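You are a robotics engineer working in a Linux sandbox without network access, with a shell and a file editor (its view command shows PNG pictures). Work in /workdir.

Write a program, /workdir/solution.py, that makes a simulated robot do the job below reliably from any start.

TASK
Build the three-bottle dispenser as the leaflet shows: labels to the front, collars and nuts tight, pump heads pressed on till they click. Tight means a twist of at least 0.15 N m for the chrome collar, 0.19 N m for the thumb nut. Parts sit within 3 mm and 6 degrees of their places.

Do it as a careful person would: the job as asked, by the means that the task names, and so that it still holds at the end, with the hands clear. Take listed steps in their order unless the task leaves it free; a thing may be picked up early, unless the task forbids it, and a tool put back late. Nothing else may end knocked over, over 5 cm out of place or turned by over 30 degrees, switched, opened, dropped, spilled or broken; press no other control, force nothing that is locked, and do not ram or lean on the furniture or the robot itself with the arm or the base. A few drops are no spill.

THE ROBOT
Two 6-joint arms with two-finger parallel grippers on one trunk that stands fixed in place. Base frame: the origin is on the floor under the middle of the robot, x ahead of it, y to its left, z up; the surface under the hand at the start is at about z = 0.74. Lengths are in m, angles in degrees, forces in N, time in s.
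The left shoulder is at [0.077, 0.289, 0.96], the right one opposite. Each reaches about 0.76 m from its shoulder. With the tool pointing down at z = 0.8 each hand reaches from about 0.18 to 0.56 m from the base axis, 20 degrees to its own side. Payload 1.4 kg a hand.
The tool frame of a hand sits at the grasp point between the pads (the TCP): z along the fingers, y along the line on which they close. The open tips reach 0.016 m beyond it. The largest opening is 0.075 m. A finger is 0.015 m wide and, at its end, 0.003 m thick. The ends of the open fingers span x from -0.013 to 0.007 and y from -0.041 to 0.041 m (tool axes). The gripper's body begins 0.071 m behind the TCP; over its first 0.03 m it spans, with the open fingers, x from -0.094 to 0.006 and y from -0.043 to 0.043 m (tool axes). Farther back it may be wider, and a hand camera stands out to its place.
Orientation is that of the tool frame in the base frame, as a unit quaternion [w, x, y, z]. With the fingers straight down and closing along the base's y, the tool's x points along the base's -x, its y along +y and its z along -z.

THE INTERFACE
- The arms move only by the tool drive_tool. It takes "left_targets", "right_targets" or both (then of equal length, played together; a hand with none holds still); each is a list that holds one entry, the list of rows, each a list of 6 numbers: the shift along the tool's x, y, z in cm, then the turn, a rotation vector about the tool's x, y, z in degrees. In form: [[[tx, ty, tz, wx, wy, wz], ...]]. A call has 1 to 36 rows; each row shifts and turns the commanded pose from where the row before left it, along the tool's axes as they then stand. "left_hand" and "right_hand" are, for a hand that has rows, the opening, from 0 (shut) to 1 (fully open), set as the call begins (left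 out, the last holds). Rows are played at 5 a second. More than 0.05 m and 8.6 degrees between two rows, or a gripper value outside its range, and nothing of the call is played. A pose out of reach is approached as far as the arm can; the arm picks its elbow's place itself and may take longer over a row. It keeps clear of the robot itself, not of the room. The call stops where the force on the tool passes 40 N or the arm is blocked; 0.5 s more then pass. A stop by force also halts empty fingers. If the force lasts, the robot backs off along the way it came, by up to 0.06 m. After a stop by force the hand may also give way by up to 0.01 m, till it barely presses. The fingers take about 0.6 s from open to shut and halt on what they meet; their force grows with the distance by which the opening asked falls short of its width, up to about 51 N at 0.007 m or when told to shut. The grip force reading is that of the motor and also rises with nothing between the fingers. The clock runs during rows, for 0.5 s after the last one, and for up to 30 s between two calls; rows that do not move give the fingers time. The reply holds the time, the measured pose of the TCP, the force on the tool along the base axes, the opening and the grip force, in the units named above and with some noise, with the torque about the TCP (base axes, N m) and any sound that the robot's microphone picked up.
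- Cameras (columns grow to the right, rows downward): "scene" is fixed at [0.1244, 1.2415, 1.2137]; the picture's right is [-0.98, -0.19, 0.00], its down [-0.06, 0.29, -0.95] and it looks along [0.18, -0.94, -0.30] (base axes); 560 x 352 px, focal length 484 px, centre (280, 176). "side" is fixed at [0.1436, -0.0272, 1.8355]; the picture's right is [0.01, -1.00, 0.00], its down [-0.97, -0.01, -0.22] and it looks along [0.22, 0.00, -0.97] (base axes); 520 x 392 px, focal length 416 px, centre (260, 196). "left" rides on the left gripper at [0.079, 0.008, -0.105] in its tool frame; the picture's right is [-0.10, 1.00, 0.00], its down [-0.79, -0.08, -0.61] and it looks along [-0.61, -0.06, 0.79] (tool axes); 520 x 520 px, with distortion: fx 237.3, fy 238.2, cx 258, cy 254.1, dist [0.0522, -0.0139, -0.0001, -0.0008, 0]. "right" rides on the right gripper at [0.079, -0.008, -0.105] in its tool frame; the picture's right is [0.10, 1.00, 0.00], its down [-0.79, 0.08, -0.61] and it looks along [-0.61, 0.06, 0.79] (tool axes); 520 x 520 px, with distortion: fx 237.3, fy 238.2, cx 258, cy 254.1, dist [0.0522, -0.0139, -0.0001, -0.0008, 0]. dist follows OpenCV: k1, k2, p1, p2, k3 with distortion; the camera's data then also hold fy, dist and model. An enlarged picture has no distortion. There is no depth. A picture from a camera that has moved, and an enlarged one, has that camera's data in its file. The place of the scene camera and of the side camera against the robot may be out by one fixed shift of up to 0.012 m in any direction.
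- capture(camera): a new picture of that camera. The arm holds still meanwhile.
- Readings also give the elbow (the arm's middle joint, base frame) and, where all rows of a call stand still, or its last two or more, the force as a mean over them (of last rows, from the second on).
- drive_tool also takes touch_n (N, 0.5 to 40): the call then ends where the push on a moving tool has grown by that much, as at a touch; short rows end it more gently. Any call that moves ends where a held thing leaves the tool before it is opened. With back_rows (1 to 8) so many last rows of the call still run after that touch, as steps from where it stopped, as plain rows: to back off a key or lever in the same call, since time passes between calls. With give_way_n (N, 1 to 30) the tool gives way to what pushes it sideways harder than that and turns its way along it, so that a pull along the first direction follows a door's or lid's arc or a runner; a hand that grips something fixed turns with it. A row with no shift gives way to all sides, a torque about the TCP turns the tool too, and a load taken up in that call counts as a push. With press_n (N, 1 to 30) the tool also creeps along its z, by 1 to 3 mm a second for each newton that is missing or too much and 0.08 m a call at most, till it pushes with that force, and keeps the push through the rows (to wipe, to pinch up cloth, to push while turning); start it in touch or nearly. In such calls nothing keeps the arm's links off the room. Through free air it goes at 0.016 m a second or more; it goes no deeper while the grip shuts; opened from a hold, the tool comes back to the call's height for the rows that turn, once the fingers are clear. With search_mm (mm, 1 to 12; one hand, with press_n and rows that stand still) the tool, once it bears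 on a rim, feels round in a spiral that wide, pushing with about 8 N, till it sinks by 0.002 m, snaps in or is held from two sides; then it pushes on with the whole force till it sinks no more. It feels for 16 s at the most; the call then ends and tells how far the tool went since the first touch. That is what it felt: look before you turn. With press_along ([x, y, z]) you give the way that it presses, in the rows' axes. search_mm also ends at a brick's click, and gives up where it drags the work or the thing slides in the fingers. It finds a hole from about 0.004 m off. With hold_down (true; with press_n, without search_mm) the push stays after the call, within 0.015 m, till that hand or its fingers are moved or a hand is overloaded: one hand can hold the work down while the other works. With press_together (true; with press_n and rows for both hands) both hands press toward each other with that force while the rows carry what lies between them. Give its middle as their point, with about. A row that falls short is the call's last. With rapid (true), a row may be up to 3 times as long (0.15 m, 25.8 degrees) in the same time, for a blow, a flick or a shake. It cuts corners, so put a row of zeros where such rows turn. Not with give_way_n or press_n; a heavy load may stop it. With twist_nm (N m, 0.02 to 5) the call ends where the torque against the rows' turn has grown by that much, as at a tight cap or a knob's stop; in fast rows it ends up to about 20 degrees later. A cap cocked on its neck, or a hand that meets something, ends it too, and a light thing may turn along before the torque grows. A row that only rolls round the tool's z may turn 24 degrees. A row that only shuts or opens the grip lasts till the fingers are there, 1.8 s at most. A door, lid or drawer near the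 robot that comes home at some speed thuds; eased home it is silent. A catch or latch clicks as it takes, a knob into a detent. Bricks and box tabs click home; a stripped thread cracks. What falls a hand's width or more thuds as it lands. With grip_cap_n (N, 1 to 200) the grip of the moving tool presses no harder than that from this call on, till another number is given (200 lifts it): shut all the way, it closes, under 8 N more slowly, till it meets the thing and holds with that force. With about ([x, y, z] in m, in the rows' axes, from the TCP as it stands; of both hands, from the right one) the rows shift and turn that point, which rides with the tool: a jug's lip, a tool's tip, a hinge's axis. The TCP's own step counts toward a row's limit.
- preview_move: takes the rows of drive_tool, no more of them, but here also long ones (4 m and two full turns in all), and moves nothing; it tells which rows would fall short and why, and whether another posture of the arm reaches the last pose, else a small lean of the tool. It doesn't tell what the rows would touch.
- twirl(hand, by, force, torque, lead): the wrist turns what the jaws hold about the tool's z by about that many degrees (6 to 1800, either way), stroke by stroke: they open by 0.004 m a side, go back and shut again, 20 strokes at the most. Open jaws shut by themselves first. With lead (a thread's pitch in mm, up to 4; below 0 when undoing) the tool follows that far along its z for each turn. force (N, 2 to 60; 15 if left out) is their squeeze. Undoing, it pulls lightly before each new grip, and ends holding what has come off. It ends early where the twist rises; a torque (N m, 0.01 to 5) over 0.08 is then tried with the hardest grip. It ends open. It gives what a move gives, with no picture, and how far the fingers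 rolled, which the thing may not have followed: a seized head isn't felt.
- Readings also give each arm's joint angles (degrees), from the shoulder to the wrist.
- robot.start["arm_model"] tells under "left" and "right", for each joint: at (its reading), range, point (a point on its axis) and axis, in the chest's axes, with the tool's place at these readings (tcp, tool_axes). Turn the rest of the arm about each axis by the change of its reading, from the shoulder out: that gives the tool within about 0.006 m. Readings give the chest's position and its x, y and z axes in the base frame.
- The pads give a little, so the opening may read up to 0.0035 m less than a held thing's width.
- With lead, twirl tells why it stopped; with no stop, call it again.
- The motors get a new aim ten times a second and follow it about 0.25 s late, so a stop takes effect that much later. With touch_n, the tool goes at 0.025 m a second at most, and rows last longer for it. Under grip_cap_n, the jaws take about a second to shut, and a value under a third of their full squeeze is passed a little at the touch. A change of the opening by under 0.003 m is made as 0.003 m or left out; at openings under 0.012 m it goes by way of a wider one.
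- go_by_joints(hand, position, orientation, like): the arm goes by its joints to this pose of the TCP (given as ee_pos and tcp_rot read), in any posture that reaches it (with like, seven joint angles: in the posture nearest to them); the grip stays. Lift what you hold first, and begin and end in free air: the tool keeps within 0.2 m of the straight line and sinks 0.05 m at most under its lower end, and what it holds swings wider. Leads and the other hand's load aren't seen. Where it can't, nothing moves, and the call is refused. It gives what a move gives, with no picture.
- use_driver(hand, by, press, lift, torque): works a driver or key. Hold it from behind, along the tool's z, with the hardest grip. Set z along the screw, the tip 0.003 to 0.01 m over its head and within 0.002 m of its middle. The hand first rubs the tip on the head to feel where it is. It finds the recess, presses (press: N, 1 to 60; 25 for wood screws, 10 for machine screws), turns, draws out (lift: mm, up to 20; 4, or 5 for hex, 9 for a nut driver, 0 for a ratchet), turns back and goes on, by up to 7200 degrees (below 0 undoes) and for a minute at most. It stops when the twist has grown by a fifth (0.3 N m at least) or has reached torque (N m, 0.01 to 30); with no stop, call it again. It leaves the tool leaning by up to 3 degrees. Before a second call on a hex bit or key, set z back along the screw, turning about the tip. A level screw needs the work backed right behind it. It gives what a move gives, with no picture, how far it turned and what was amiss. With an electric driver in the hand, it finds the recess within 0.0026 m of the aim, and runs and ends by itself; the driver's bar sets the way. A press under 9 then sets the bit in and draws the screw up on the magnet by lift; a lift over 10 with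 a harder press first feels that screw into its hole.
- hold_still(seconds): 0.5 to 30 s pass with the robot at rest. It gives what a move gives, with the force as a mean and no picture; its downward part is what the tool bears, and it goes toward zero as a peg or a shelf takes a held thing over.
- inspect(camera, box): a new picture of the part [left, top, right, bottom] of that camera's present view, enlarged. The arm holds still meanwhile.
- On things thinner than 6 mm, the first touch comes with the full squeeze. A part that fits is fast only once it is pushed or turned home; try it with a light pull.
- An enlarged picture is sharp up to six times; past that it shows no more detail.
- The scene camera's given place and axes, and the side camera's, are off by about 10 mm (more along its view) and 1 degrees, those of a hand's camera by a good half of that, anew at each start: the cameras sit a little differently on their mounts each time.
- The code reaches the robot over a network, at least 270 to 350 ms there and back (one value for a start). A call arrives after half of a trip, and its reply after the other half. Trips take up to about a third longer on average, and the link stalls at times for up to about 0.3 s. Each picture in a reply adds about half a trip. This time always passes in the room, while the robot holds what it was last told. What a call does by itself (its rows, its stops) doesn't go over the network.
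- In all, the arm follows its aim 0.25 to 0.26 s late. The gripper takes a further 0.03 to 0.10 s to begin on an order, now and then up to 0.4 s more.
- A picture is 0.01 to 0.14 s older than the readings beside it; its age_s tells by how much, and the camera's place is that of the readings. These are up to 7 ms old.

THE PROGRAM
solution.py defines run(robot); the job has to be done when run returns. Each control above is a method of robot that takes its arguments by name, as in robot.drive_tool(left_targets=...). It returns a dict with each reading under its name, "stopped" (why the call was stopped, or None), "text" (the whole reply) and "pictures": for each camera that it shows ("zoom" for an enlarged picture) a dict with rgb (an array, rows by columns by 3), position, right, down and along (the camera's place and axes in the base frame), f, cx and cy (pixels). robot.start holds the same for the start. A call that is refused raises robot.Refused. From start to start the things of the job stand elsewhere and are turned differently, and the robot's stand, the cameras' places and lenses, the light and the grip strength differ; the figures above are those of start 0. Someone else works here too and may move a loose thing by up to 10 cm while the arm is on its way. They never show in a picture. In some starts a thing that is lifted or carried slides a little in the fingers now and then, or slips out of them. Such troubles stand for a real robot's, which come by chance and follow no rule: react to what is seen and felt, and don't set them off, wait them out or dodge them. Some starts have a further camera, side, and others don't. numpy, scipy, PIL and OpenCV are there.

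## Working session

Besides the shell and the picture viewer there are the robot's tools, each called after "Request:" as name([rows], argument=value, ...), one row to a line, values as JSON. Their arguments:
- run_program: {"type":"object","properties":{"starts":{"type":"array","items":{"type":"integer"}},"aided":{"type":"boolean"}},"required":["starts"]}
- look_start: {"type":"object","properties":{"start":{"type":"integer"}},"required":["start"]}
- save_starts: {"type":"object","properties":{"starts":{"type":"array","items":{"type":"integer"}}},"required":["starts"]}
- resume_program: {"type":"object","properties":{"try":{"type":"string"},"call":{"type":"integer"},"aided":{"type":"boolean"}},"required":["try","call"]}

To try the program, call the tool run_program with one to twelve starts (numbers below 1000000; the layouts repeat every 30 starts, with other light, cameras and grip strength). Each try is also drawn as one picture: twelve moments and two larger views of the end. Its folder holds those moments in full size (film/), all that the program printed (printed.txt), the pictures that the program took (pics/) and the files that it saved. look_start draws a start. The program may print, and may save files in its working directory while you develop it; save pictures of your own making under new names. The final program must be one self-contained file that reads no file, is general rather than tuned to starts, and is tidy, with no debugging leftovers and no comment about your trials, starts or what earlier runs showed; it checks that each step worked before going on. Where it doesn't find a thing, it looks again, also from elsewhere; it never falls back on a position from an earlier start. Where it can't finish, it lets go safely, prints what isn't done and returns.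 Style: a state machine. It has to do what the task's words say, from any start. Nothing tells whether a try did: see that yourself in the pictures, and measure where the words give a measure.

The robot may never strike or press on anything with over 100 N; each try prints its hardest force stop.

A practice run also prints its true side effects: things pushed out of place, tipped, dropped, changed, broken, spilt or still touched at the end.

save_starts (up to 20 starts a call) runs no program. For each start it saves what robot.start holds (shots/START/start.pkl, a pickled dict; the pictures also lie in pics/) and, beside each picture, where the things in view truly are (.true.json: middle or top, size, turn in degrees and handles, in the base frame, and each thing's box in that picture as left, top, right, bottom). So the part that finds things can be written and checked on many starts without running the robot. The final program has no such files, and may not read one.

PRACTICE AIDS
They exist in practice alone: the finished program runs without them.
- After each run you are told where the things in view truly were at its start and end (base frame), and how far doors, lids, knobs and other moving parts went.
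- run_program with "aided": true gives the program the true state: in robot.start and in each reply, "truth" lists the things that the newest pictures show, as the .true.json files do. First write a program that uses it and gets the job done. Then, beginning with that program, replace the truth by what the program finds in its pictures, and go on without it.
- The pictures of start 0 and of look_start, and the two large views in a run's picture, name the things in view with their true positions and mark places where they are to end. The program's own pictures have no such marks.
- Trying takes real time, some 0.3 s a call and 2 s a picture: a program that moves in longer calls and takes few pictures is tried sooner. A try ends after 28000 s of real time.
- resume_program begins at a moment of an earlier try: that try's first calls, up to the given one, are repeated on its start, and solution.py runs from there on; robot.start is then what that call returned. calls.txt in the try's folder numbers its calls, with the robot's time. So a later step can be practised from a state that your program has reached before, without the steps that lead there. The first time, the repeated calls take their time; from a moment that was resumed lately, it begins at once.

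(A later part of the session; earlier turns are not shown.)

Request:
run_program(starts=[6,7,8,9,10,11,12,13], aided=true)

```text
start 6: the program ran to its end; ended at 622 s after 241 calls; force stops 0; side effects: none; picture: runs/022_start6/film.png
truly, at the start (base frame, m): square shampoo bottle middle [0.393, 0.313, 0.789], turned 104.0 degrees; white pump middle [0.5, -0.252, 0.795], turned -90.0 degrees; square body wash bottle middle [0.238, 0.406, 0.789], turned -81.0 degrees; white pump middle [0.5, -0.3, 0.795], turned -90.0 degrees; square hand soap bottle middle [0.214, 0.234, 0.789], turned -102.0 degrees; white pump middle [0.5, -0.348, 0.795], turned -90.0 degrees; locking plate middle [0.48, 0.3, 0.754], turned -90.0 degrees; chrome collar middle [0.28, -0.243, 0.747], turned -79.0 degrees; pump head middle [0.46, -0.175, 0.75], turned -145.0 degrees; chrome collar middle [0.316, -0.326, 0.747], turned 23.0 degrees; pump head middle [0.292, -0.16, 0.75], turned -43.0 degrees; chrome collar middle [0.414, -0.393, 0.747], turned -115.0 degrees; pump head middle [0.234, -0.352, 0.75], turned -45.0 degrees; thumb nut middle [0.222, -0.266, 0.747], turned -22.0 degrees; thumb nut middle [0.206, -0.209, 0.747], turned -100.0 degrees; dispenser stand middle [0.37, 0.0, 0.795], turned -90.0 degrees
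truly, at the end (base frame, m): square shampoo bottle middle [0.37, 0.063, 0.795], turned -90.0 degrees; white pump middle [0.389, -0.044, 0.767], turned -36.0 degrees; square body wash bottle middle [0.233, 0.109, 0.762], turned -168.0 degrees; white pump middle [0.5, -0.3, 0.795], turned -90.0 degrees; square hand soap bottle middle [0.299, 0.186, 0.762], turned 162.0 degrees; white pump middle [0.5, -0.348, 0.795], turned -90.0 degrees; locking plate middle [0.37, 0.0, 0.834], turned -90.0 degrees; chrome collar middle [0.28, -0.243, 0.747], turned -79.0 degrees; pump head middle [0.46, -0.175, 0.75], turned -145.0 degrees; chrome collar middle [0.316, -0.326, 0.747], turned 23.0 degrees; pump head middle [0.292, -0.16, 0.75], turned -43.0 degrees; chrome collar middle [0.414, -0.393, 0.747], turned -115.0 degrees; pump head middle [0.234, -0.352, 0.75], turned -45.0 degrees; thumb nut middle [0.222, -0.266, 0.747], turned -22.0 degrees; thumb nut middle [0.206, -0.209, 0.747], turned -100.0 degrees
calls 241 time 621.9 real 658

start 7: the program ran to its end; ended at 962 s after 451 calls; force stops 0; side effects: none; picture: runs/022_start7/film.png
truly, at the start (base frame, m): square shampoo bottle middle [0.324, 0.174, 0.789], turned -56.0 degrees; white pump middle [0.6, -0.252, 0.795], turned -90.0 degrees; square body wash bottle middle [0.32, 0.376, 0.789], turned 123.0 degrees; white pump middle [0.6, -0.3, 0.795], turned -90.0 degrees; square hand soap bottle middle [0.451, 0.255, 0.789], turned -101.0 degrees; white pump middle [0.6, -0.348, 0.795], turned -90.0 degrees; locking plate middle [0.581, 0.296, 0.754], turned -90.0 degrees; chrome collar middle [0.533, -0.222, 0.747], turned -90.0 degrees; pump head middle [0.333, -0.124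, 0.75], turned -135.0 degrees; chrome collar middle [0.43, -0.211, 0.747], turned -100.0 degrees; pump head middle [0.36, -0.245, 0.75], turned -101.0 degrees; chrome collar middle [0.442, -0.382, 0.747], turned 28.0 degrees; pump head middle [0.426, -0.304, 0.75], turned -107.0 degrees; thumb nut middle [0.349, -0.191, 0.747], turned -116.0 degrees; thumb nut middle [0.307, -0.353, 0.747], turned -106.0 degrees; dispenser stand middle [0.47, 0.0, 0.795], turned -90.0 degrees
truly, at the end (base frame, m): square shampoo bottle middle [0.47, 0.062, 0.795], turned -90.0 degrees; white pump middle [0.471, 0.0, 0.825], turned -78.0 degrees; square body wash bottle middle [0.471, 0.0, 0.795], turned -90.0 degrees; white pump middle [0.471, -0.063, 0.825], turned -144.0 degrees; square hand soap bottle middle [0.471, -0.063, 0.795], turned -90.0 degrees; white pump middle [0.47, 0.062, 0.825], turned -118.0 degrees; locking plate middle [0.47, -0.001, 0.834], turned -90.0 degrees; chrome collar middle [0.471, -0.063, 0.848], turned -30.0 degrees; pump head middle [0.46, 0.062, 0.881], turned -90.0 degrees; chrome collar middle [0.471, 0.0, 0.848], turned -57.0 degrees; pump head middle [0.462, -0.063, 0.882], turned -90.0 degrees; chrome collar middle [0.47, 0.062, 0.848], turned 133.0 degrees; pump head middle [0.462, 0.0, 0.88], turned -90.0 degrees; thumb nut middle [0.47, 0.116, 0.85], turned -116.0 degrees; thumb nut middle [0.47, -0.116, 0.85], turned 24.0 degrees
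calls 451 time 962.0 real 1303

start 8: the program ran to its end; ended at 1088 s after 480 calls; force stops 0; side effects: none; picture: runs/022_start8/film.png
truly, at the start (base frame, m): square shampoo bottle middle [0.341, 0.284, 0.789], turned -66.0 degrees; white pump middle [0.6, -0.202, 0.795], turned -90.0 degrees; square body wash bottle middle [0.345, 0.494, 0.789], turned 120.0 degrees; white pump middle [0.6, -0.25, 0.795], turned -90.0 degrees; square hand soap bottle middle [0.387, 0.14, 0.789], turned 4.0 degrees; white pump middle [0.6, -0.298, 0.795], turned -90.0 degrees; locking plate middle [0.58, 0.35, 0.754], turned -90.0 degrees; chrome collar middle [0.623, -0.064, 0.747], turned -69.0 degrees; pump head middle [0.419, -0.165, 0.75], turned -96.0 degrees; chrome collar middle [0.509, -0.217, 0.747], turned -83.0 degrees; pump head middle [0.436, -0.23, 0.75], turned -82.0 degrees; chrome collar middle [0.488, -0.304, 0.747], turned 132.0 degrees; pump head middle [0.419, -0.302, 0.75], turned -80.0 degrees; thumb nut middle [0.315, -0.144, 0.747], turned -115.0 degrees; thumb nut middle [0.354, -0.27, 0.747], turned -81.0 degrees; dispenser stand middle [0.47, 0.05, 0.795], turned -90.0 degrees
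truly, at the end (base frame, m): square shampoo bottle middle [0.47, 0.112, 0.795], turned -90.0 degrees; white pump middle [0.47, -0.012, 0.825], turned -78.0 degrees; square body wash bottle middle [0.316, 0.468, 0.762], turned 151.0 degrees; white pump middle [0.6, -0.25, 0.795], turned -90.0 degrees; square hand soap bottle middle [0.47, -0.012, 0.795], turned -90.0 degrees; white pump middle [0.471, 0.112, 0.825], turned -90.0 degrees; locking plate middle [0.581, 0.352, 0.754], turned -91.0 degrees; chrome collar middle [0.47, -0.012, 0.848], turned -61.0 degrees; pump head middle [0.419, -0.165, 0.75], turned -96.0 degrees; chrome collar middle [0.543, -0.16, 0.747], turned -84.0 degrees; pump head middle [0.436, -0.23, 0.75], turned -82.0 degrees; chrome collar middle [0.47, 0.112, 0.848], turned 164.0 degrees; pump head middle [0.419, -0.302, 0.75], turned -80.0 degrees; thumb nut middle [0.315, -0.144, 0.747], turned -115.0 degrees; thumb nut middle [0.354, -0.27, 0.747], turned -81.0 degrees
calls 480 time 1088.0 real 1462

start 9: the program ran to its end; ended at 1243 s after 528 calls; force stops 0; side effects: none; picture: runs/022_start9/film.png
truly, at the start (base frame, m): square shampoo bottle middle [0.24, 0.319, 0.789], turned 133.0 degrees; white pump middle [0.5, -0.152, 0.795], turned -90.0 degrees; square body wash bottle middle [0.28, 0.532, 0.789], turned 157.0 degrees; white pump middle [0.5, -0.2, 0.795], turned -90.0 degrees; square hand soap bottle middle [0.346, 0.297, 0.789], turned -80.0 degrees; white pump middle [0.5, -0.248, 0.795], turned -90.0 degrees; locking plate middle [0.48, 0.4, 0.754], turned -90.0 degrees; chrome collar middle [0.399, -0.125, 0.747], turned -81.0 degrees; pump head middle [0.321, -0.081, 0.75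], turned -107.0 degrees; chrome collar middle [0.471, -0.085, 0.747], turned -114.0 degrees; pump head middle [0.315, -0.209, 0.75], turned 147.0 degrees; chrome collar middle [0.377, -0.238, 0.747], turned 32.0 degrees; pump head middle [0.273, -0.304, 0.75], turned -78.0 degrees; thumb nut middle [0.211, -0.029, 0.747], turned -105.0 degrees; thumb nut middle [0.229, -0.191, 0.747], turned -90.0 degrees; dispenser stand middle [0.37, 0.1, 0.795], turned -90.0 degrees
truly, at the end (base frame, m): square shampoo bottle middle [0.369, 0.163, 0.795], turned -90.0 degrees; white pump middle [0.369, 0.1, 0.825], turned -123.0 degrees; square body wash bottle middle [0.369, 0.1, 0.795], turned -90.0 degrees; white pump middle [0.37, 0.038, 0.825], turned -139.0 degrees; square hand soap bottle middle [0.371, 0.038, 0.795], turned -90.0 degrees; white pump middle [0.369, 0.163, 0.825], turned -77.0 degrees; locking plate middle [0.481, 0.399, 0.754], turned -91.0 degrees; chrome collar middle [0.369, 0.163, 0.848], turned -84.0 degrees; pump head middle [0.321, -0.081, 0.75], turned -107.0 degrees; chrome collar middle [0.371, 0.038, 0.848], turned -117.0 degrees; pump head middle [0.315, -0.209, 0.75], turned 147.0 degrees; chrome collar middle [0.369, 0.1, 0.848], turned 120.0 degrees; pump head middle [0.273, -0.304, 0.75], turned -78.0 degrees; thumb nut middle [0.211, -0.029, 0.747], turned -105.0 degrees; thumb nut middle [0.229, -0.191, 0.747], turned -90.0 degrees; dispenser stand middle [0.37, 0.1, 0.795], turned -90.0 degrees
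calls 528 time 1242.3 real 1593

start 10: the program ran to its end; ended at 1333 s after 567 calls; force stops 0; side effects: none; picture: runs/022_start10/film.png
truly, at the start (base frame, m): square shampoo bottle middle [0.342, 0.262, 0.789], turned -61.0 degrees; white pump middle [0.6, -0.252, 0.795], turned -90.0 degrees; square body wash bottle middle [0.42, 0.293, 0.789], turned 5.0 degrees; white pump middle [0.6, -0.3, 0.795], turned -90.0 degrees; square hand soap bottle middle [0.479, 0.193, 0.789], turned -87.0 degrees; white pump middle [0.6, -0.348, 0.795], turned -90.0 degrees; locking plate middle [0.581, 0.298, 0.754], turned -88.0 degrees; chrome collar middle [0.499, -0.186, 0.747], turned 37.0 degrees; pump head middle [0.426, -0.208, 0.75], turned -113.0 degrees; chrome collar middle [0.49, -0.313, 0.747], turned -96.0 degrees; pump head middle [0.344, -0.294, 0.75], turned -61.0 degrees; chrome collar middle [0.536, -0.37, 0.747], turned -55.0 degrees; pump head middle [0.367, -0.4, 0.75], turned -68.0 degrees; thumb nut middle [0.338, -0.128, 0.747], turned -52.0 degrees; thumb nut middle [0.331, -0.189, 0.747], turned 2.0 degrees; dispenser stand middle [0.47, 0.0, 0.795], turned -90.0 degrees
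truly, at the end (base frame, m): square shampoo bottle middle [0.471, 0.062, 0.795], turned -90.0 degrees; white pump middle [0.47, 0.062, 0.825], turned -30.0 degrees; square body wash bottle middle [0.471, 0.0, 0.795], turned -90.0 degrees; white pump middle [0.471, -0.061, 0.825], turned -156.0 degrees; square hand soap bottle middle [0.471, -0.061, 0.795], turned -90.0 degrees; white pump middle [0.471, 0.001, 0.825], turned -129.0 degrees; locking plate middle [0.407, 0.004, 0.742], turned -90.0 degrees; chrome collar middle [0.471, 0.062, 0.848], turned 97.0 degrees; pump head middle [0.46, 0.062, 0.881], turned -90.0 degrees; chrome collar middle [0.471, 0.0, 0.848], turned -32.0 degrees; pump head middle [0.462, -0.061, 0.882], turned -90.0 degrees; chrome collar middle [0.471, -0.061, 0.848], turned 4.0 degrees; pump head middle [0.462, 0.001, 0.881], turned -90.0 degrees; thumb nut middle [0.47, -0.116, 0.85], turned -6.0 degrees; thumb nut middle [0.47, 0.116, 0.85], turned 5.0 degrees
calls 567 time 1333.1 real 1905

start 11: the program ran to its end; ended at 1204 s after 519 calls; force stops 0; side effects: none; picture: runs/022_start11/film.png
truly, at the start (base frame, m): square shampoo bottle middle [0.428, 0.334, 0.789], turned -76.0 degrees; white pump middle [0.6, -0.202, 0.795], turned -90.0 degrees; square body wash bottle middle [0.347, 0.447, 0.789], turned -41.0 degrees; white pump middle [0.6, -0.25, 0.795], turned -90.0 degrees; square hand soap bottle middle [0.475, 0.242, 0.789], turned 175.0 degrees; white pump middle [0.6, -0.298, 0.795], turned -90.0 degrees; locking plate middle [0.58, 0.35, 0.754], turned -90.0 degrees; chrome collar middle [0.533, -0.188, 0.747], turned -114.0 degrees; pump head middle [0.402, -0.16, 0.75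], turned -117.0 degrees; chrome collar middle [0.561, -0.124, 0.747], turned 115.0 degrees; pump head middle [0.443, -0.254, 0.75], turned -84.0 degrees; chrome collar middle [0.548, -0.289, 0.747], turned -92.0 degrees; pump head middle [0.435, -0.369, 0.75], turned 135.0 degrees; thumb nut middle [0.314, -0.193, 0.747], turned -98.0 degrees; thumb nut middle [0.363, -0.266, 0.747], turned -35.0 degrees; dispenser stand middle [0.47, 0.05, 0.795], turned -90.0 degrees
truly, at the end (base frame, m): square shampoo bottle middle [0.471, 0.112, 0.795], turned -90.0 degrees; white pump middle [0.471, 0.049, 0.825], turned -72.0 degrees; square body wash bottle middle [0.471, 0.05, 0.795], turned -90.0 degrees; white pump middle [0.471, -0.011, 0.825], turned -111.0 degrees; square hand soap bottle middle [0.471, -0.012, 0.795], turned -90.0 degrees; white pump middle [0.471, 0.112, 0.825], turned -93.0 degrees; locking plate middle [0.589, 0.341, 0.754], turned -89.0 degrees; chrome collar middle [0.471, 0.112, 0.848], turned -68.0 degrees; pump head middle [0.402, -0.16, 0.75], turned -117.0 degrees; chrome collar middle [0.471, 0.05, 0.848], turned 146.0 degrees; pump head middle [0.443, -0.254, 0.75], turned -84.0 degrees; chrome collar middle [0.471, -0.012, 0.848], turned -47.0 degrees; pump head middle [0.435, -0.369, 0.75], turned 135.0 degrees; thumb nut middle [0.314, -0.193, 0.747], turned -98.0 degrees; thumb nut middle [0.363, -0.266, 0.747], turned -35.0 degrees
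calls 519 time 1203.8 real 1774

start 12: the program ran to its end; ended at 993 s after 412 calls; force stops 0; side effects: none; picture: runs/022_start12/film.png
truly, at the start (base frame, m): square shampoo bottle middle [0.309, 0.365, 0.789], turned -53.0 degrees; white pump middle [0.55, -0.202, 0.795], turned -90.0 degrees; square body wash bottle middle [0.317, 0.451, 0.789], turned -126.0 degrees; white pump middle [0.55, -0.25, 0.795], turned -90.0 degrees; square hand soap bottle middle [0.366, 0.257, 0.789], turned 46.0 degrees; white pump middle [0.55, -0.298, 0.795], turned -90.0 degrees; locking plate middle [0.532, 0.348, 0.754], turned -91.0 degrees; chrome collar middle [0.414, -0.133, 0.747], turned -110.0 degrees; pump head middle [0.338, -0.178, 0.75], turned -51.0 degrees; chrome collar middle [0.478, -0.239, 0.747], turned -123.0 degrees; pump head middle [0.372, -0.255, 0.75], turned -95.0 degrees; chrome collar middle [0.394, -0.368, 0.747], turned -71.0 degrees; pump head middle [0.401, -0.309, 0.75], turned -89.0 degrees; thumb nut middle [0.332, -0.092, 0.747], turned 116.0 degrees; thumb nut middle [0.296, -0.311, 0.747], turned -72.0 degrees; dispenser stand middle [0.42, 0.05, 0.795], turned -90.0 degrees
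truly, at the end (base frame, m): square shampoo bottle middle [0.421, 0.113, 0.795], turned -90.0 degrees; white pump middle [0.421, 0.05, 0.825], turned -126.0 degrees; square body wash bottle middle [0.421, 0.05, 0.795], turned -90.0 degrees; white pump middle [0.421, -0.012, 0.825], turned -121.0 degrees; square hand soap bottle middle [0.421, -0.012, 0.795], turned -90.0 degrees; white pump middle [0.421, 0.113, 0.825], turned -74.0 degrees; locking plate middle [0.42, 0.049, 0.834], turned -90.0 degrees; chrome collar middle [0.421, 0.05, 0.848], turned -40.0 degrees; pump head middle [0.412, -0.012, 0.882], turned -90.0 degrees; chrome collar middle [0.421, -0.012, 0.848], turned -50.0 degrees; pump head middle [0.412, 0.05, 0.882], turned -90.0 degrees; chrome collar middle [0.421, 0.113, 0.848], turned -71.0 degrees; pump head middle [0.506, -0.277, 0.75], turned -69.0 degrees; thumb nut middle [0.42, 0.166, 0.85], turned -127.0 degrees; thumb nut middle [0.42, -0.066, 0.85], turned -52.0 degrees
calls 412 time 993.0 real 1279

start 13: the program ran to its end; ended at 1094 s after 463 calls; force stops 0; side effects: none; picture: runs/022_start13/film.png
truly, at the start (base frame, m): square shampoo bottle middle [0.286, 0.364, 0.789], turned -64.0 degrees; white pump middle [0.55, -0.152, 0.795], turned -90.0 degrees; square body wash bottle middle [0.391, 0.523, 0.789], turned 19.0 degrees; white pump middle [0.55, -0.2, 0.795], turned -90.0 degrees; square hand soap bottle middle [0.399, 0.341, 0.789], turned -90.0 degrees; white pump middle [0.55, -0.248, 0.795], turned -90.0 degrees; locking plate middle [0.53, 0.4, 0.754], turned -90.0 degrees; chrome collar middle [0.499, -0.122, 0.747], turned -121.0 degrees; pump head middle [0.345, -0.063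, 0.75], turned -156.0 degrees; chrome collar middle [0.566, -0.082, 0.747], turned 24.0 degrees; pump head middle [0.374, -0.133, 0.75], turned -106.0 degrees; chrome collar middle [0.404, -0.224, 0.747], turned -104.0 degrees; pump head middle [0.367, -0.284, 0.75], turned -95.0 degrees; thumb nut middle [0.286, -0.111, 0.747], turned -116.0 degrees; thumb nut middle [0.268, -0.188, 0.747], turned -93.0 degrees; dispenser stand middle [0.42, 0.1, 0.795], turned -90.0 degrees
truly, at the end (base frame, m): square shampoo bottle middle [0.42, 0.162, 0.795], turned -90.0 degrees; white pump middle [0.421, 0.099, 0.825], turned -91.0 degrees; square body wash bottle middle [0.421, 0.099, 0.795], turned -90.0 degrees; white pump middle [0.419, 0.038, 0.825], turned -130.0 degrees; square hand soap bottle middle [0.42, 0.038, 0.795], turned -90.0 degrees; white pump middle [0.419, 0.162, 0.825], turned -98.0 degrees; locking plate middle [0.42, 0.099, 0.834], turned -90.0 degrees; chrome collar middle [0.421, 0.099, 0.848], turned -62.0 degrees; pump head middle [0.41, 0.162, 0.882], turned -90.0 degrees; chrome collar middle [0.42, 0.038, 0.848], turned 103.0 degrees; pump head middle [0.412, 0.099, 0.881], turned -90.0 degrees; chrome collar middle [0.42, 0.162, 0.848], turned -91.0 degrees; pump head middle [0.41, 0.038, 0.882], turned -90.0 degrees; thumb nut middle [0.42, -0.016, 0.85], turned -125.0 degrees; thumb nut middle [0.42, 0.216, 0.85], turned -68.0 degrees
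calls 463 time 1094.2 real 1428
```

```bash
cd /workdir && for n in 6 7 8 9 10 11 12 13; do echo "## $n"; grep -h "^!!\|Error\|left the tool" runs/022_start$n/dev.log | grep -v "!! calls\|met something\|not in the fingers" | sed -E 's/^ (#[0-9]+) .* (n[0-9]+) .*(in row [0-9]+).*/   \1 \2 \3/' | cut -c1-140 | uniq -c | cut -c6-; done
```

```text
## 6
 1    #107 n36 in row 10
 1 !! SLIP at [-28. 353. 168.] from [-132.  407.    1.]
 1 !! LANDED ('square body wash bottle', [0.475, 0.399, 0.778], [0.756, 0.8], 'tilt', 90, 'moved 150')
 1    #131 n27 in row 6
 1 !! SLIP at [-113.  204.  127.] from [-156.  234.   -1.]
 1 !! LANDED ('square hand soap bottle', [0.303, 0.167, 0.762], [0.74, 0.784], 'tilt', 90, 'moved 71')
 1    #150 n26 in row 15
 1 !! SLIP at [ 32.  12. 149.] from [ 130. -251.    5.]
 1 !! LANDED ('white pump', [0.389, -0.043, 0.767], [0.735, 0.798], 'tilt', 111, 'moved 65')
 1 !! bring: no clear way for the left hand
 1 !! align: the stand is not where it was
 2 !! bring: no clear way for the left hand
 1 !! approach: no clear way for the left hand
 6 !! choose: there is no way to bring the nut at 116 mm
 1 !! Not done: nut at 116 mm, nut at -116 mm
## 7
 2 !! bring: no clear way for the left hand
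 1 !! The dispenser is built.
## 8
 1    #113 n36 in row 6
 1 !! SLIP at [-67. 485. 142.] from [-126.  447.    1.]
 1 !! LANDED ('square body wash bottle', [0.316, 0.468, 0.762], [0.74, 0.784], 'tilt', 90, 'moved 106')
 1 !! approach: the collar is not where it was
14 !! align: the stand is not where it was
 1 !! Not done: plate at 0 mm, nut at 116 mm, nut at -116 mm, head at 62 mm, head at -62 mm
## 9
14 !! align: the stand is not where it was
 1 !! Not done: plate at 0 mm, nut at 116 mm, nut at -116 mm, head at 62 mm, head at 0 mm, head at -62 mm
## 10
 9 !! align: the stand is not where it was
 1    #445 n19 in row 19
 1 !! SLIP at [-81.   0. 140.] from [110. 296.  13.]
 1 !! LANDED ('locking plate', [0.407, 0.004, 0.742], [0.74, 0.744], 'tilt', 180, 'moved 15')
 1 !! The dispenser is built.
## 11
 1 !! insert: the collar does not go down
14 !! align: the stand is not where it was
 1    #505 n26 in row 24
 1 !! SLIP at [116. 296.  55.] from [114. 300.  12.]
 1 !! LANDED ('locking plate', [0.589, 0.341, 0.754], [0.752, 0.756], 'tilt', 0, 'moved 24')
 1 !! Not done: plate at 0 mm, nut at 116 mm, nut at -116 mm, head at 62 mm, head at 0 mm, head at -62 mm
## 12
 1 !! approach: the nut is not where it was
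 1    #349 n34 in row 5
 1 !! SLIP at [   7. -364.  116.] from [  -8. -362.    0.]
 1 !! LANDED ('pump head', [0.506, -0.277, 0.75], [0.74, 0.761], 'tilt', 180, 'moved 86')
 1 !! approach: the head is not where it was
 1 !! The dispenser is built.
## 13
 1 !! grip: the fingers missed the pump
 1 !! grip: the fingers missed the nut
 1 !! The dispenser is built.
```

```bash
cd /workdir && ls && wc -l src/* dev/*.py && cat build.py && cat src/10_geometry* src/20_shapes*
```

```text
build.py
dev
mont.py
pics
runs
shots
solution.py
src
start0
   151 src/10_geometry.py
   175 src/20_shapes.py
   195 src/30_vision.py
   134 src/40_kinematics.py
   117 src/50_arm.py
   151 src/60_world.py
   121 src/65_find.py
   151 src/70_plan.py
   118 src/75_bench.py
   424 src/80_job.py
    42 dev/dims.py
    27 dev/exp.py
   108 dev/hook.py
    66 dev/kin0.py
    23 dev/lib.py
    21 dev/sum.py
    72 dev/t1.py
    11 dev/t10.py
    15 dev/t11.py
    18 dev/t12.py
     9 dev/t13.py
    23 dev/t14.py
     6 dev/t15.py
    14 dev/t16.py
    26 dev/t17.py
    16 dev/t2.py
    19 dev/t3.py
    18 dev/t4.py
    29 dev/t5.py
    22 dev/t6.py
    18 dev/t7.py
    23 dev/t8.py
    39 dev/t9.py
    14 dev/truth.py
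    67 dev/vis0.py
  2483 total
import glob,sys
src='\n\n\n'.join(open(f).read().strip('\n') for f in sorted(glob.glob('/workdir/src/*.py')))+'\n'
if sys.argv[1:2]!=['final']:
    r=(sys.argv[1],int(sys.argv[2])) if len(sys.argv)>2 else None
    src+='RESUME=%r\n'%(r,)+open('/workdir/dev/hook.py').read()+open('/workdir/dev/exp.py').read()
compile(src,'solution.py','exec');open('/workdir/solution.py','w').write(src);print(len(src.split('\n')),'lines')
"""Assembles the three-bottle soap dispenser in the leaflet's order.

Each arm first calibrates itself against the dispenser stand with its hand camera. Then a
state machine fetches the parts one by one: bottles, pumps, collars, plate, nuts, heads.
Parts are measured by fitting their outlines to the pictures, before they are gripped,
in the fingers, and again once they are in place.

Lengths are in metres. A pose is a 4 x 4 matrix. A part's frame has its origin in the
middle of its underside, z up, and its label or spout toward -x.
"""
import copy
import itertools

import cv2
import numpy as np
from scipy import ndimage
from scipy.spatial import ConvexHull
from scipy.spatial.transform import Rotation

MM = 0.001
DEG = np.pi / 180
TABLE = 0.74
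UP = np.array([0.0, 0.0, 1.0])


# ------------------------------------------------------------------------------ geometry

def rotation(vector):
    return cv2.Rodrigues(np.array(vector, float))[0]


def rotation_vector(matrix):
    return Rotation.from_matrix(matrix[:3, :3]).as_rotvec()


def pose(position=(0, 0, 0), matrix=np.eye(3)):
    result = np.eye(4)
    result[:3, :3], result[:3, 3] = matrix, position
    return result


def inverse(frame):
    return pose(-frame[:3, :3].T @ frame[:3, 3], frame[:3, :3].T)


def carry(frame, points):
    return np.asarray(points) @ frame[:3, :3].T + frame[:3, 3]


def step(twist):
    """The pose made of a shift and a rotation vector."""
    return pose(twist[:3], rotation(twist[3:]))


def twist_of(frame):
    return np.r_[frame[:3, 3], rotation_vector(frame)]


def about(point, vector):
    """The turn by a rotation vector about a point."""
    matrix = rotation(vector)
    return pose(point - matrix @ point, matrix)


def upright(position, yaw=0.0):
    return pose(position, rotation(UP * yaw))


def lifted(frame, height):
    return pose(UP * height) @ frame


def yaw_of(frame):
    return np.arctan2(frame[1, 0] - frame[0, 1], frame[0, 0] + frame[1, 1])


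def tilt_of(frame):
    return np.arccos(np.clip(frame[2, 2], -1, 1))


def wrap(angle):
    return (angle + np.pi) % (2 * np.pi) - np.pi


def distance(a, b):
    """Distance between two poses, seen from above."""
    return np.hypot(*(a[:2, 3] - b[:2, 3]))


def hand_axes(azimuth, pitch, roll=0.0):
    """Tool axes: fingers down, leaning forward by pitch and sideways by roll."""
    down = np.diag([-1.0, 1.0, -1.0])
    return rotation(UP * azimuth) @ rotation([0, -pitch, 0]) @ rotation([roll, 0, 0]) @ down


def line_between(start, end, shift, turn):
    """Poses from start (left out) to end, at most shift and turn apart."""
    vector = rotation_vector(inverse(start) @ end)
    way = end[:3, 3] - start[:3, 3]
    count = int(max(np.linalg.norm(way) / shift, np.linalg.norm(vector) / turn)) + 1
    return [pose(start[:3, 3] + way * share, start[:3, :3] @ rotation(vector * share))
            for share in np.arange(1, count + 1) / count]


def thinned(rows, spacing):
    """The first of the rows in each cell of a grid."""
    return rows[np.unique(np.round(rows / spacing) + 0.0, axis=0, return_index=True)[1]]


class Solid:
    """A convex body, for lines of sight and for clearances."""

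    def __init__(self, corners):
        self.corners = np.array(corners, float)
        hull = ConvexHull(self.corners)
        self.faces, self.triangles = thinned(hull.equations, 1e-5), self.corners[hull.simplices]

    def surface(self, spacing):
        points = list(self.corners)
        for a, b, c in self.triangles:
            count = int(np.linalg.norm([b - a, c - a, c - b], axis=1).max() / spacing) + 1
            points += [a + ((b - a) * i + (c - a) * j) / count
                       for i in range(count + 1) for j in range(count + 1 - i)]
        return thinned(np.array(points), spacing)

    def gap(self, points):
        return (points @ self.faces[:, :3].T + self.faces[:, 3]).max(-1)

    def hides(self, eye, points, margin):
        slope = (points - eye) @ self.faces[:, :3].T
        slope[np.abs(slope) < 1e-9] = 1e-9
        cut = (margin - self.faces[:, :3] @ eye - self.faces[:, 3]) / slope
        enter = np.where(slope < 0, cut, 0).max(1)
        leave = np.where(slope > 0, cut, 1).min(1)
        return enter < np.minimum(leave, 1)


def box_corners(xs, ys, zs):
    return [(x, y, z) for x in xs for y in ys for z in zs]


def box(xs, ys, zs):
    return Solid(box_corners(xs, ys, zs))


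def circle_points(radius, z, centre=(0, 0), count=16):
    angle = (np.arange(count) + 0.5) * 2 * np.pi / count
    return np.c_[centre[0] + radius * np.cos(angle), centre[1] + radius * np.sin(angle),
                 np.full(count, z)]


# -------------------------------------------------------------------------------- shapes

class Shape:
    """The edges and solids of a thing. Its sizes are given in millimetres."""

    def __init__(self, spacing):
        self.spacing = spacing * MM
        self.edges = np.zeros((0, 6))       # points, each with the edge's direction
        self.tubes = []                     # round walls: their outline depends on the eye
        self.solids = []

    def samples(self, start, end):
        length = np.linalg.norm(end - start)
        count = max(2, round(length / self.spacing))
        share = (np.arange(count)[:, None] + 0.5) / count
        return np.c_[start + share * (end - start), np.tile((end - start) / length, (count, 1))]

    def path(self, *corners):
        corners = np.array(corners) * MM
        self.edges = np.vstack([self.edges] + list(map(self.samples, corners, corners[1:])))
        return self

    def rectangle(self, xs, ys, zs):
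        a, b, d, c = box_corners(xs, ys, zs)
        return self.path(a, b, c, d, a)

    def ring(self, radius, z, centre=(0, 0)):
        count = max(12, round(2 * np.pi * radius * MM / self.spacing))
        self.edges = np.vstack([self.edges, np.c_[
            circle_points(radius, z, centre, count) * MM,
            circle_points(1, 0, count=count)[:, [1, 0, 2]] * [-1, 1, 0]]])
        return self

    def block(self, xs, ys, zs):
        self.solids.append(Solid(np.array(box_corners(xs, ys, zs)) * MM))
        return self

    def rounded_block(self, xs, ys, zs, radius):
        inner = np.array(box_corners(*[(a + radius, b - radius) for a, b in (xs, ys, zs)])) * MM
        self.tubes += [(inner[i], inner[i + bit], radius * MM, radius * MM)
                       for i in range(8) for bit in (1, 2, 4) if not i & bit]
        around = np.array([p for p in box_corners(*[(-1, 0, 1)] * 3) if any(p)])
        around = around / np.linalg.norm(around, axis=1, keepdims=True) * radius * MM
        self.solids.append(Solid((inner[:, None] + around).reshape(-1, 3)))
        return self

    def cone(self, radii, low, high, centre=(0, 0)):
        self.solids.append(Solid(np.vstack([circle_points(radius, z, centre)
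                                            for radius, z in zip(radii, (low, high))]) * MM))
        self.tubes.append((np.r_[centre, low] * MM, np.r_[centre, high] * MM,
                           radii[0] * MM, radii[1] * MM))
        return self

    def cylinder(self, radius, low, high, centre=(0, 0)):
        return self.cone((radius, radius), low, high, centre)

    def outline(self, eye):
        """The edge points that the shape itself does not hide from the eye."""
        found = [self.edges]
        for start, end, first, second in self.tubes:
            length = np.linalg.norm(end - start)
            axis = (end - start) / length
            along = (eye - start) @ axis
            toward = eye - start - axis * along
            away = np.linalg.norm(toward) + 1e-9
            ratio = (first + (second - first) * along / length) / away
            for turn in (-1, 1) if abs(ratio) < 1 else ():
                side = rotation(axis * turn * np.arccos(ratio)) @ toward / away
                found.append(self.samples(start + first * side, end + second * side))
        found = np.vstack(found)
        for solid in self.solids:
            found = found[~solid.hides(eye, found[:, :3], -0.1 * MM)]
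        return found


POCKETS = (62, 0, -62)
POSTS = (116, -116)


def stand_shape():
    shape = Shape(5).block((-38, 38), (-132, 132), (0, 24))
    for z in (0, 24):
        shape.rectangle((-38, 38), (-132, 132), (z,))
    for x, y, _ in box_corners((-38, 38), (-132, 132), (0,)):
        shape.path((x, y, 0), (x, y, 24))
    for y in POCKETS:
        shape.rectangle((-34.8, -27.8), (y - 23, y + 23), (24,))
        shape.rectangle((-38,), (y - 26, y + 26), (4.7, 18.1))
    for centre in [(0, y) for y in POSTS]:
        shape.cylinder(6.9, 24, 92, centre).ring(6.9, 92, centre)
        shape.cylinder(3.9, 92, 108.5, centre).ring(3.9, 108.5, centre)
    return shape


def bottle_shape():
    shape = Shape(2.5).rounded_block((-22, 22), (-22, 22), (0, 81), 3.6)
    shape.rectangle((-22,), (-18, 18), (26, 72.5)).block((-8, 8), (-8, 8), (81, 97))
    return shape.cylinder(11.9, 86, 96).ring(11.9, 96).ring(7.2, 97.5)


def pump_shape():
    shape = Shape(1.5).cylinder(2.65, 0, 40).ring(2.65, 0).cone((2.65, 6.1), 40, 46.3)
    shape.cylinder(6.1, 46.3, 68).cylinder(11.1, 68, 69.2).ring(11.1, 69.2)
    shape.cylinder(7.05, 69.2, 81.7).ring(7.05, 81.7)
    return shape.cylinder(4.03, 82.7, 96.9).ring(4.03, 96.9)


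def collar_shape():
    return Shape(2).cylinder(15.8, 0, 13.5).ring(15.8, 0).ring(14.9, 15).ring(7.6, 15)


def nut_shape():
    shape = Shape(2).cylinder(7.9, 0, 4.3).ring(7.9, 0).cylinder(12.9, 4.3, 13).ring(12.9, 4.3)
    return shape.ring(12.2, 14).ring(4.35, 14)


def head_shape():
    shape = Shape(1.5).cylinder(10.9, 0, 10.8).ring(10.9, 0)
    shape.cylinder(12.95, 10.8, 19.4).ring(12.95, 10.8).ring(12.95, 19.4)
    return shape.rounded_block((-31.8, -10), (-3.85, 3.85), (13, 19.35), 1.7)


def plate_shape():
    shape = Shape(4).block((-25, 25), (-132, 132), (0, 2)).rectangle((-25, 25), (-132, 132), (2,))
    for y in POCKETS:
        shape.ring(18.8, 2, (0, y))
    for y in POSTS:
        shape.ring(5.1, 2, (0, y))
    return shape


STAND = stand_shape()
LABEL = np.mgrid[-22:-21, -13:14:3, 31:69:4].reshape(3, -1).T * MM
DECK = Shape(5).block((-200, 168), (-445, 445), (800, 864))
UNSEEN = Shape(5).block((165, 900), (-900, 900), (700, 860))    # the table, until it is surveyed
RACK = Shape(5).block((-24, 24), (-32, 32), (-6, 67))       # around one pump
EASEL = Shape(5)                                            # where the leaflet may lean
EASEL.solids.append(Solid(np.array(box_corners((170, 500), (-300, 300), (0,))
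                                   + box_corners((330, 500), (-300, 300), (280,))) * MM))


def finger_solids(side):
    """One finger in the tool's frame, with its pad at y = 0."""
    levels = [(16, -5.5, 2.2), (-4, -26, 7), (-40, -66, 22), (-52, -100, 27), (-68, -100, 27)]
    slices = [box_corners((back, 6), (0, side * thick), (z,)) for z, back, thick in levels]
    return [Solid(np.array(a + b) * MM) for a, b in zip(slices, slices[1:])]


FINGERS = {side: finger_solids(side) for side in (-1, 1)}
PALM = box((-0.100, 0.010), (-0.048, 0.048), (-0.092, -0.058))
WRIST = Solid(np.vstack([circle_points(0.033, z, (-0.044, 0), 8) for z in (-0.092, -0.2)]))
CAMERA = box((0.068, 0.104), (-0.026, 0.026), (-0.138, -0.100))
EYE = np.array([0.079, 0, -0.105])
FINGERTIP = np.array([5.5, 0, 16]) * MM       # the corner that the hand's camera sees as the tip
FULL_OPENING = 0.075


def hand_solids(tool, opening):
    """The fingers and the palm, as a list of (pose, solids)."""
    return [(tool, [PALM])] + [(tool @ pose((0, side * opening / 2, 0)), FINGERS[side])
                               for side in (-1, 1)]


FINGER_POINTS = {side: np.vstack([solid.surface(spacing * MM) for solid, spacing
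                                  in zip(FINGERS[side], (4, 8, 14, 14))]) for side in (-1, 1)}
BODY_POINTS = np.vstack([solid.surface(16 * MM) for solid in (PALM, WRIST, CAMERA)])


def hand_points(opening):
    """Points all over the hand, in the tool's frame."""
    return np.vstack([BODY_POINTS] + [FINGER_POINTS[side] + (0, side * opening / 2, 0)
                                      for side in (-1, 1)])


OPEN_HAND = hand_points(FULL_OPENING)
```

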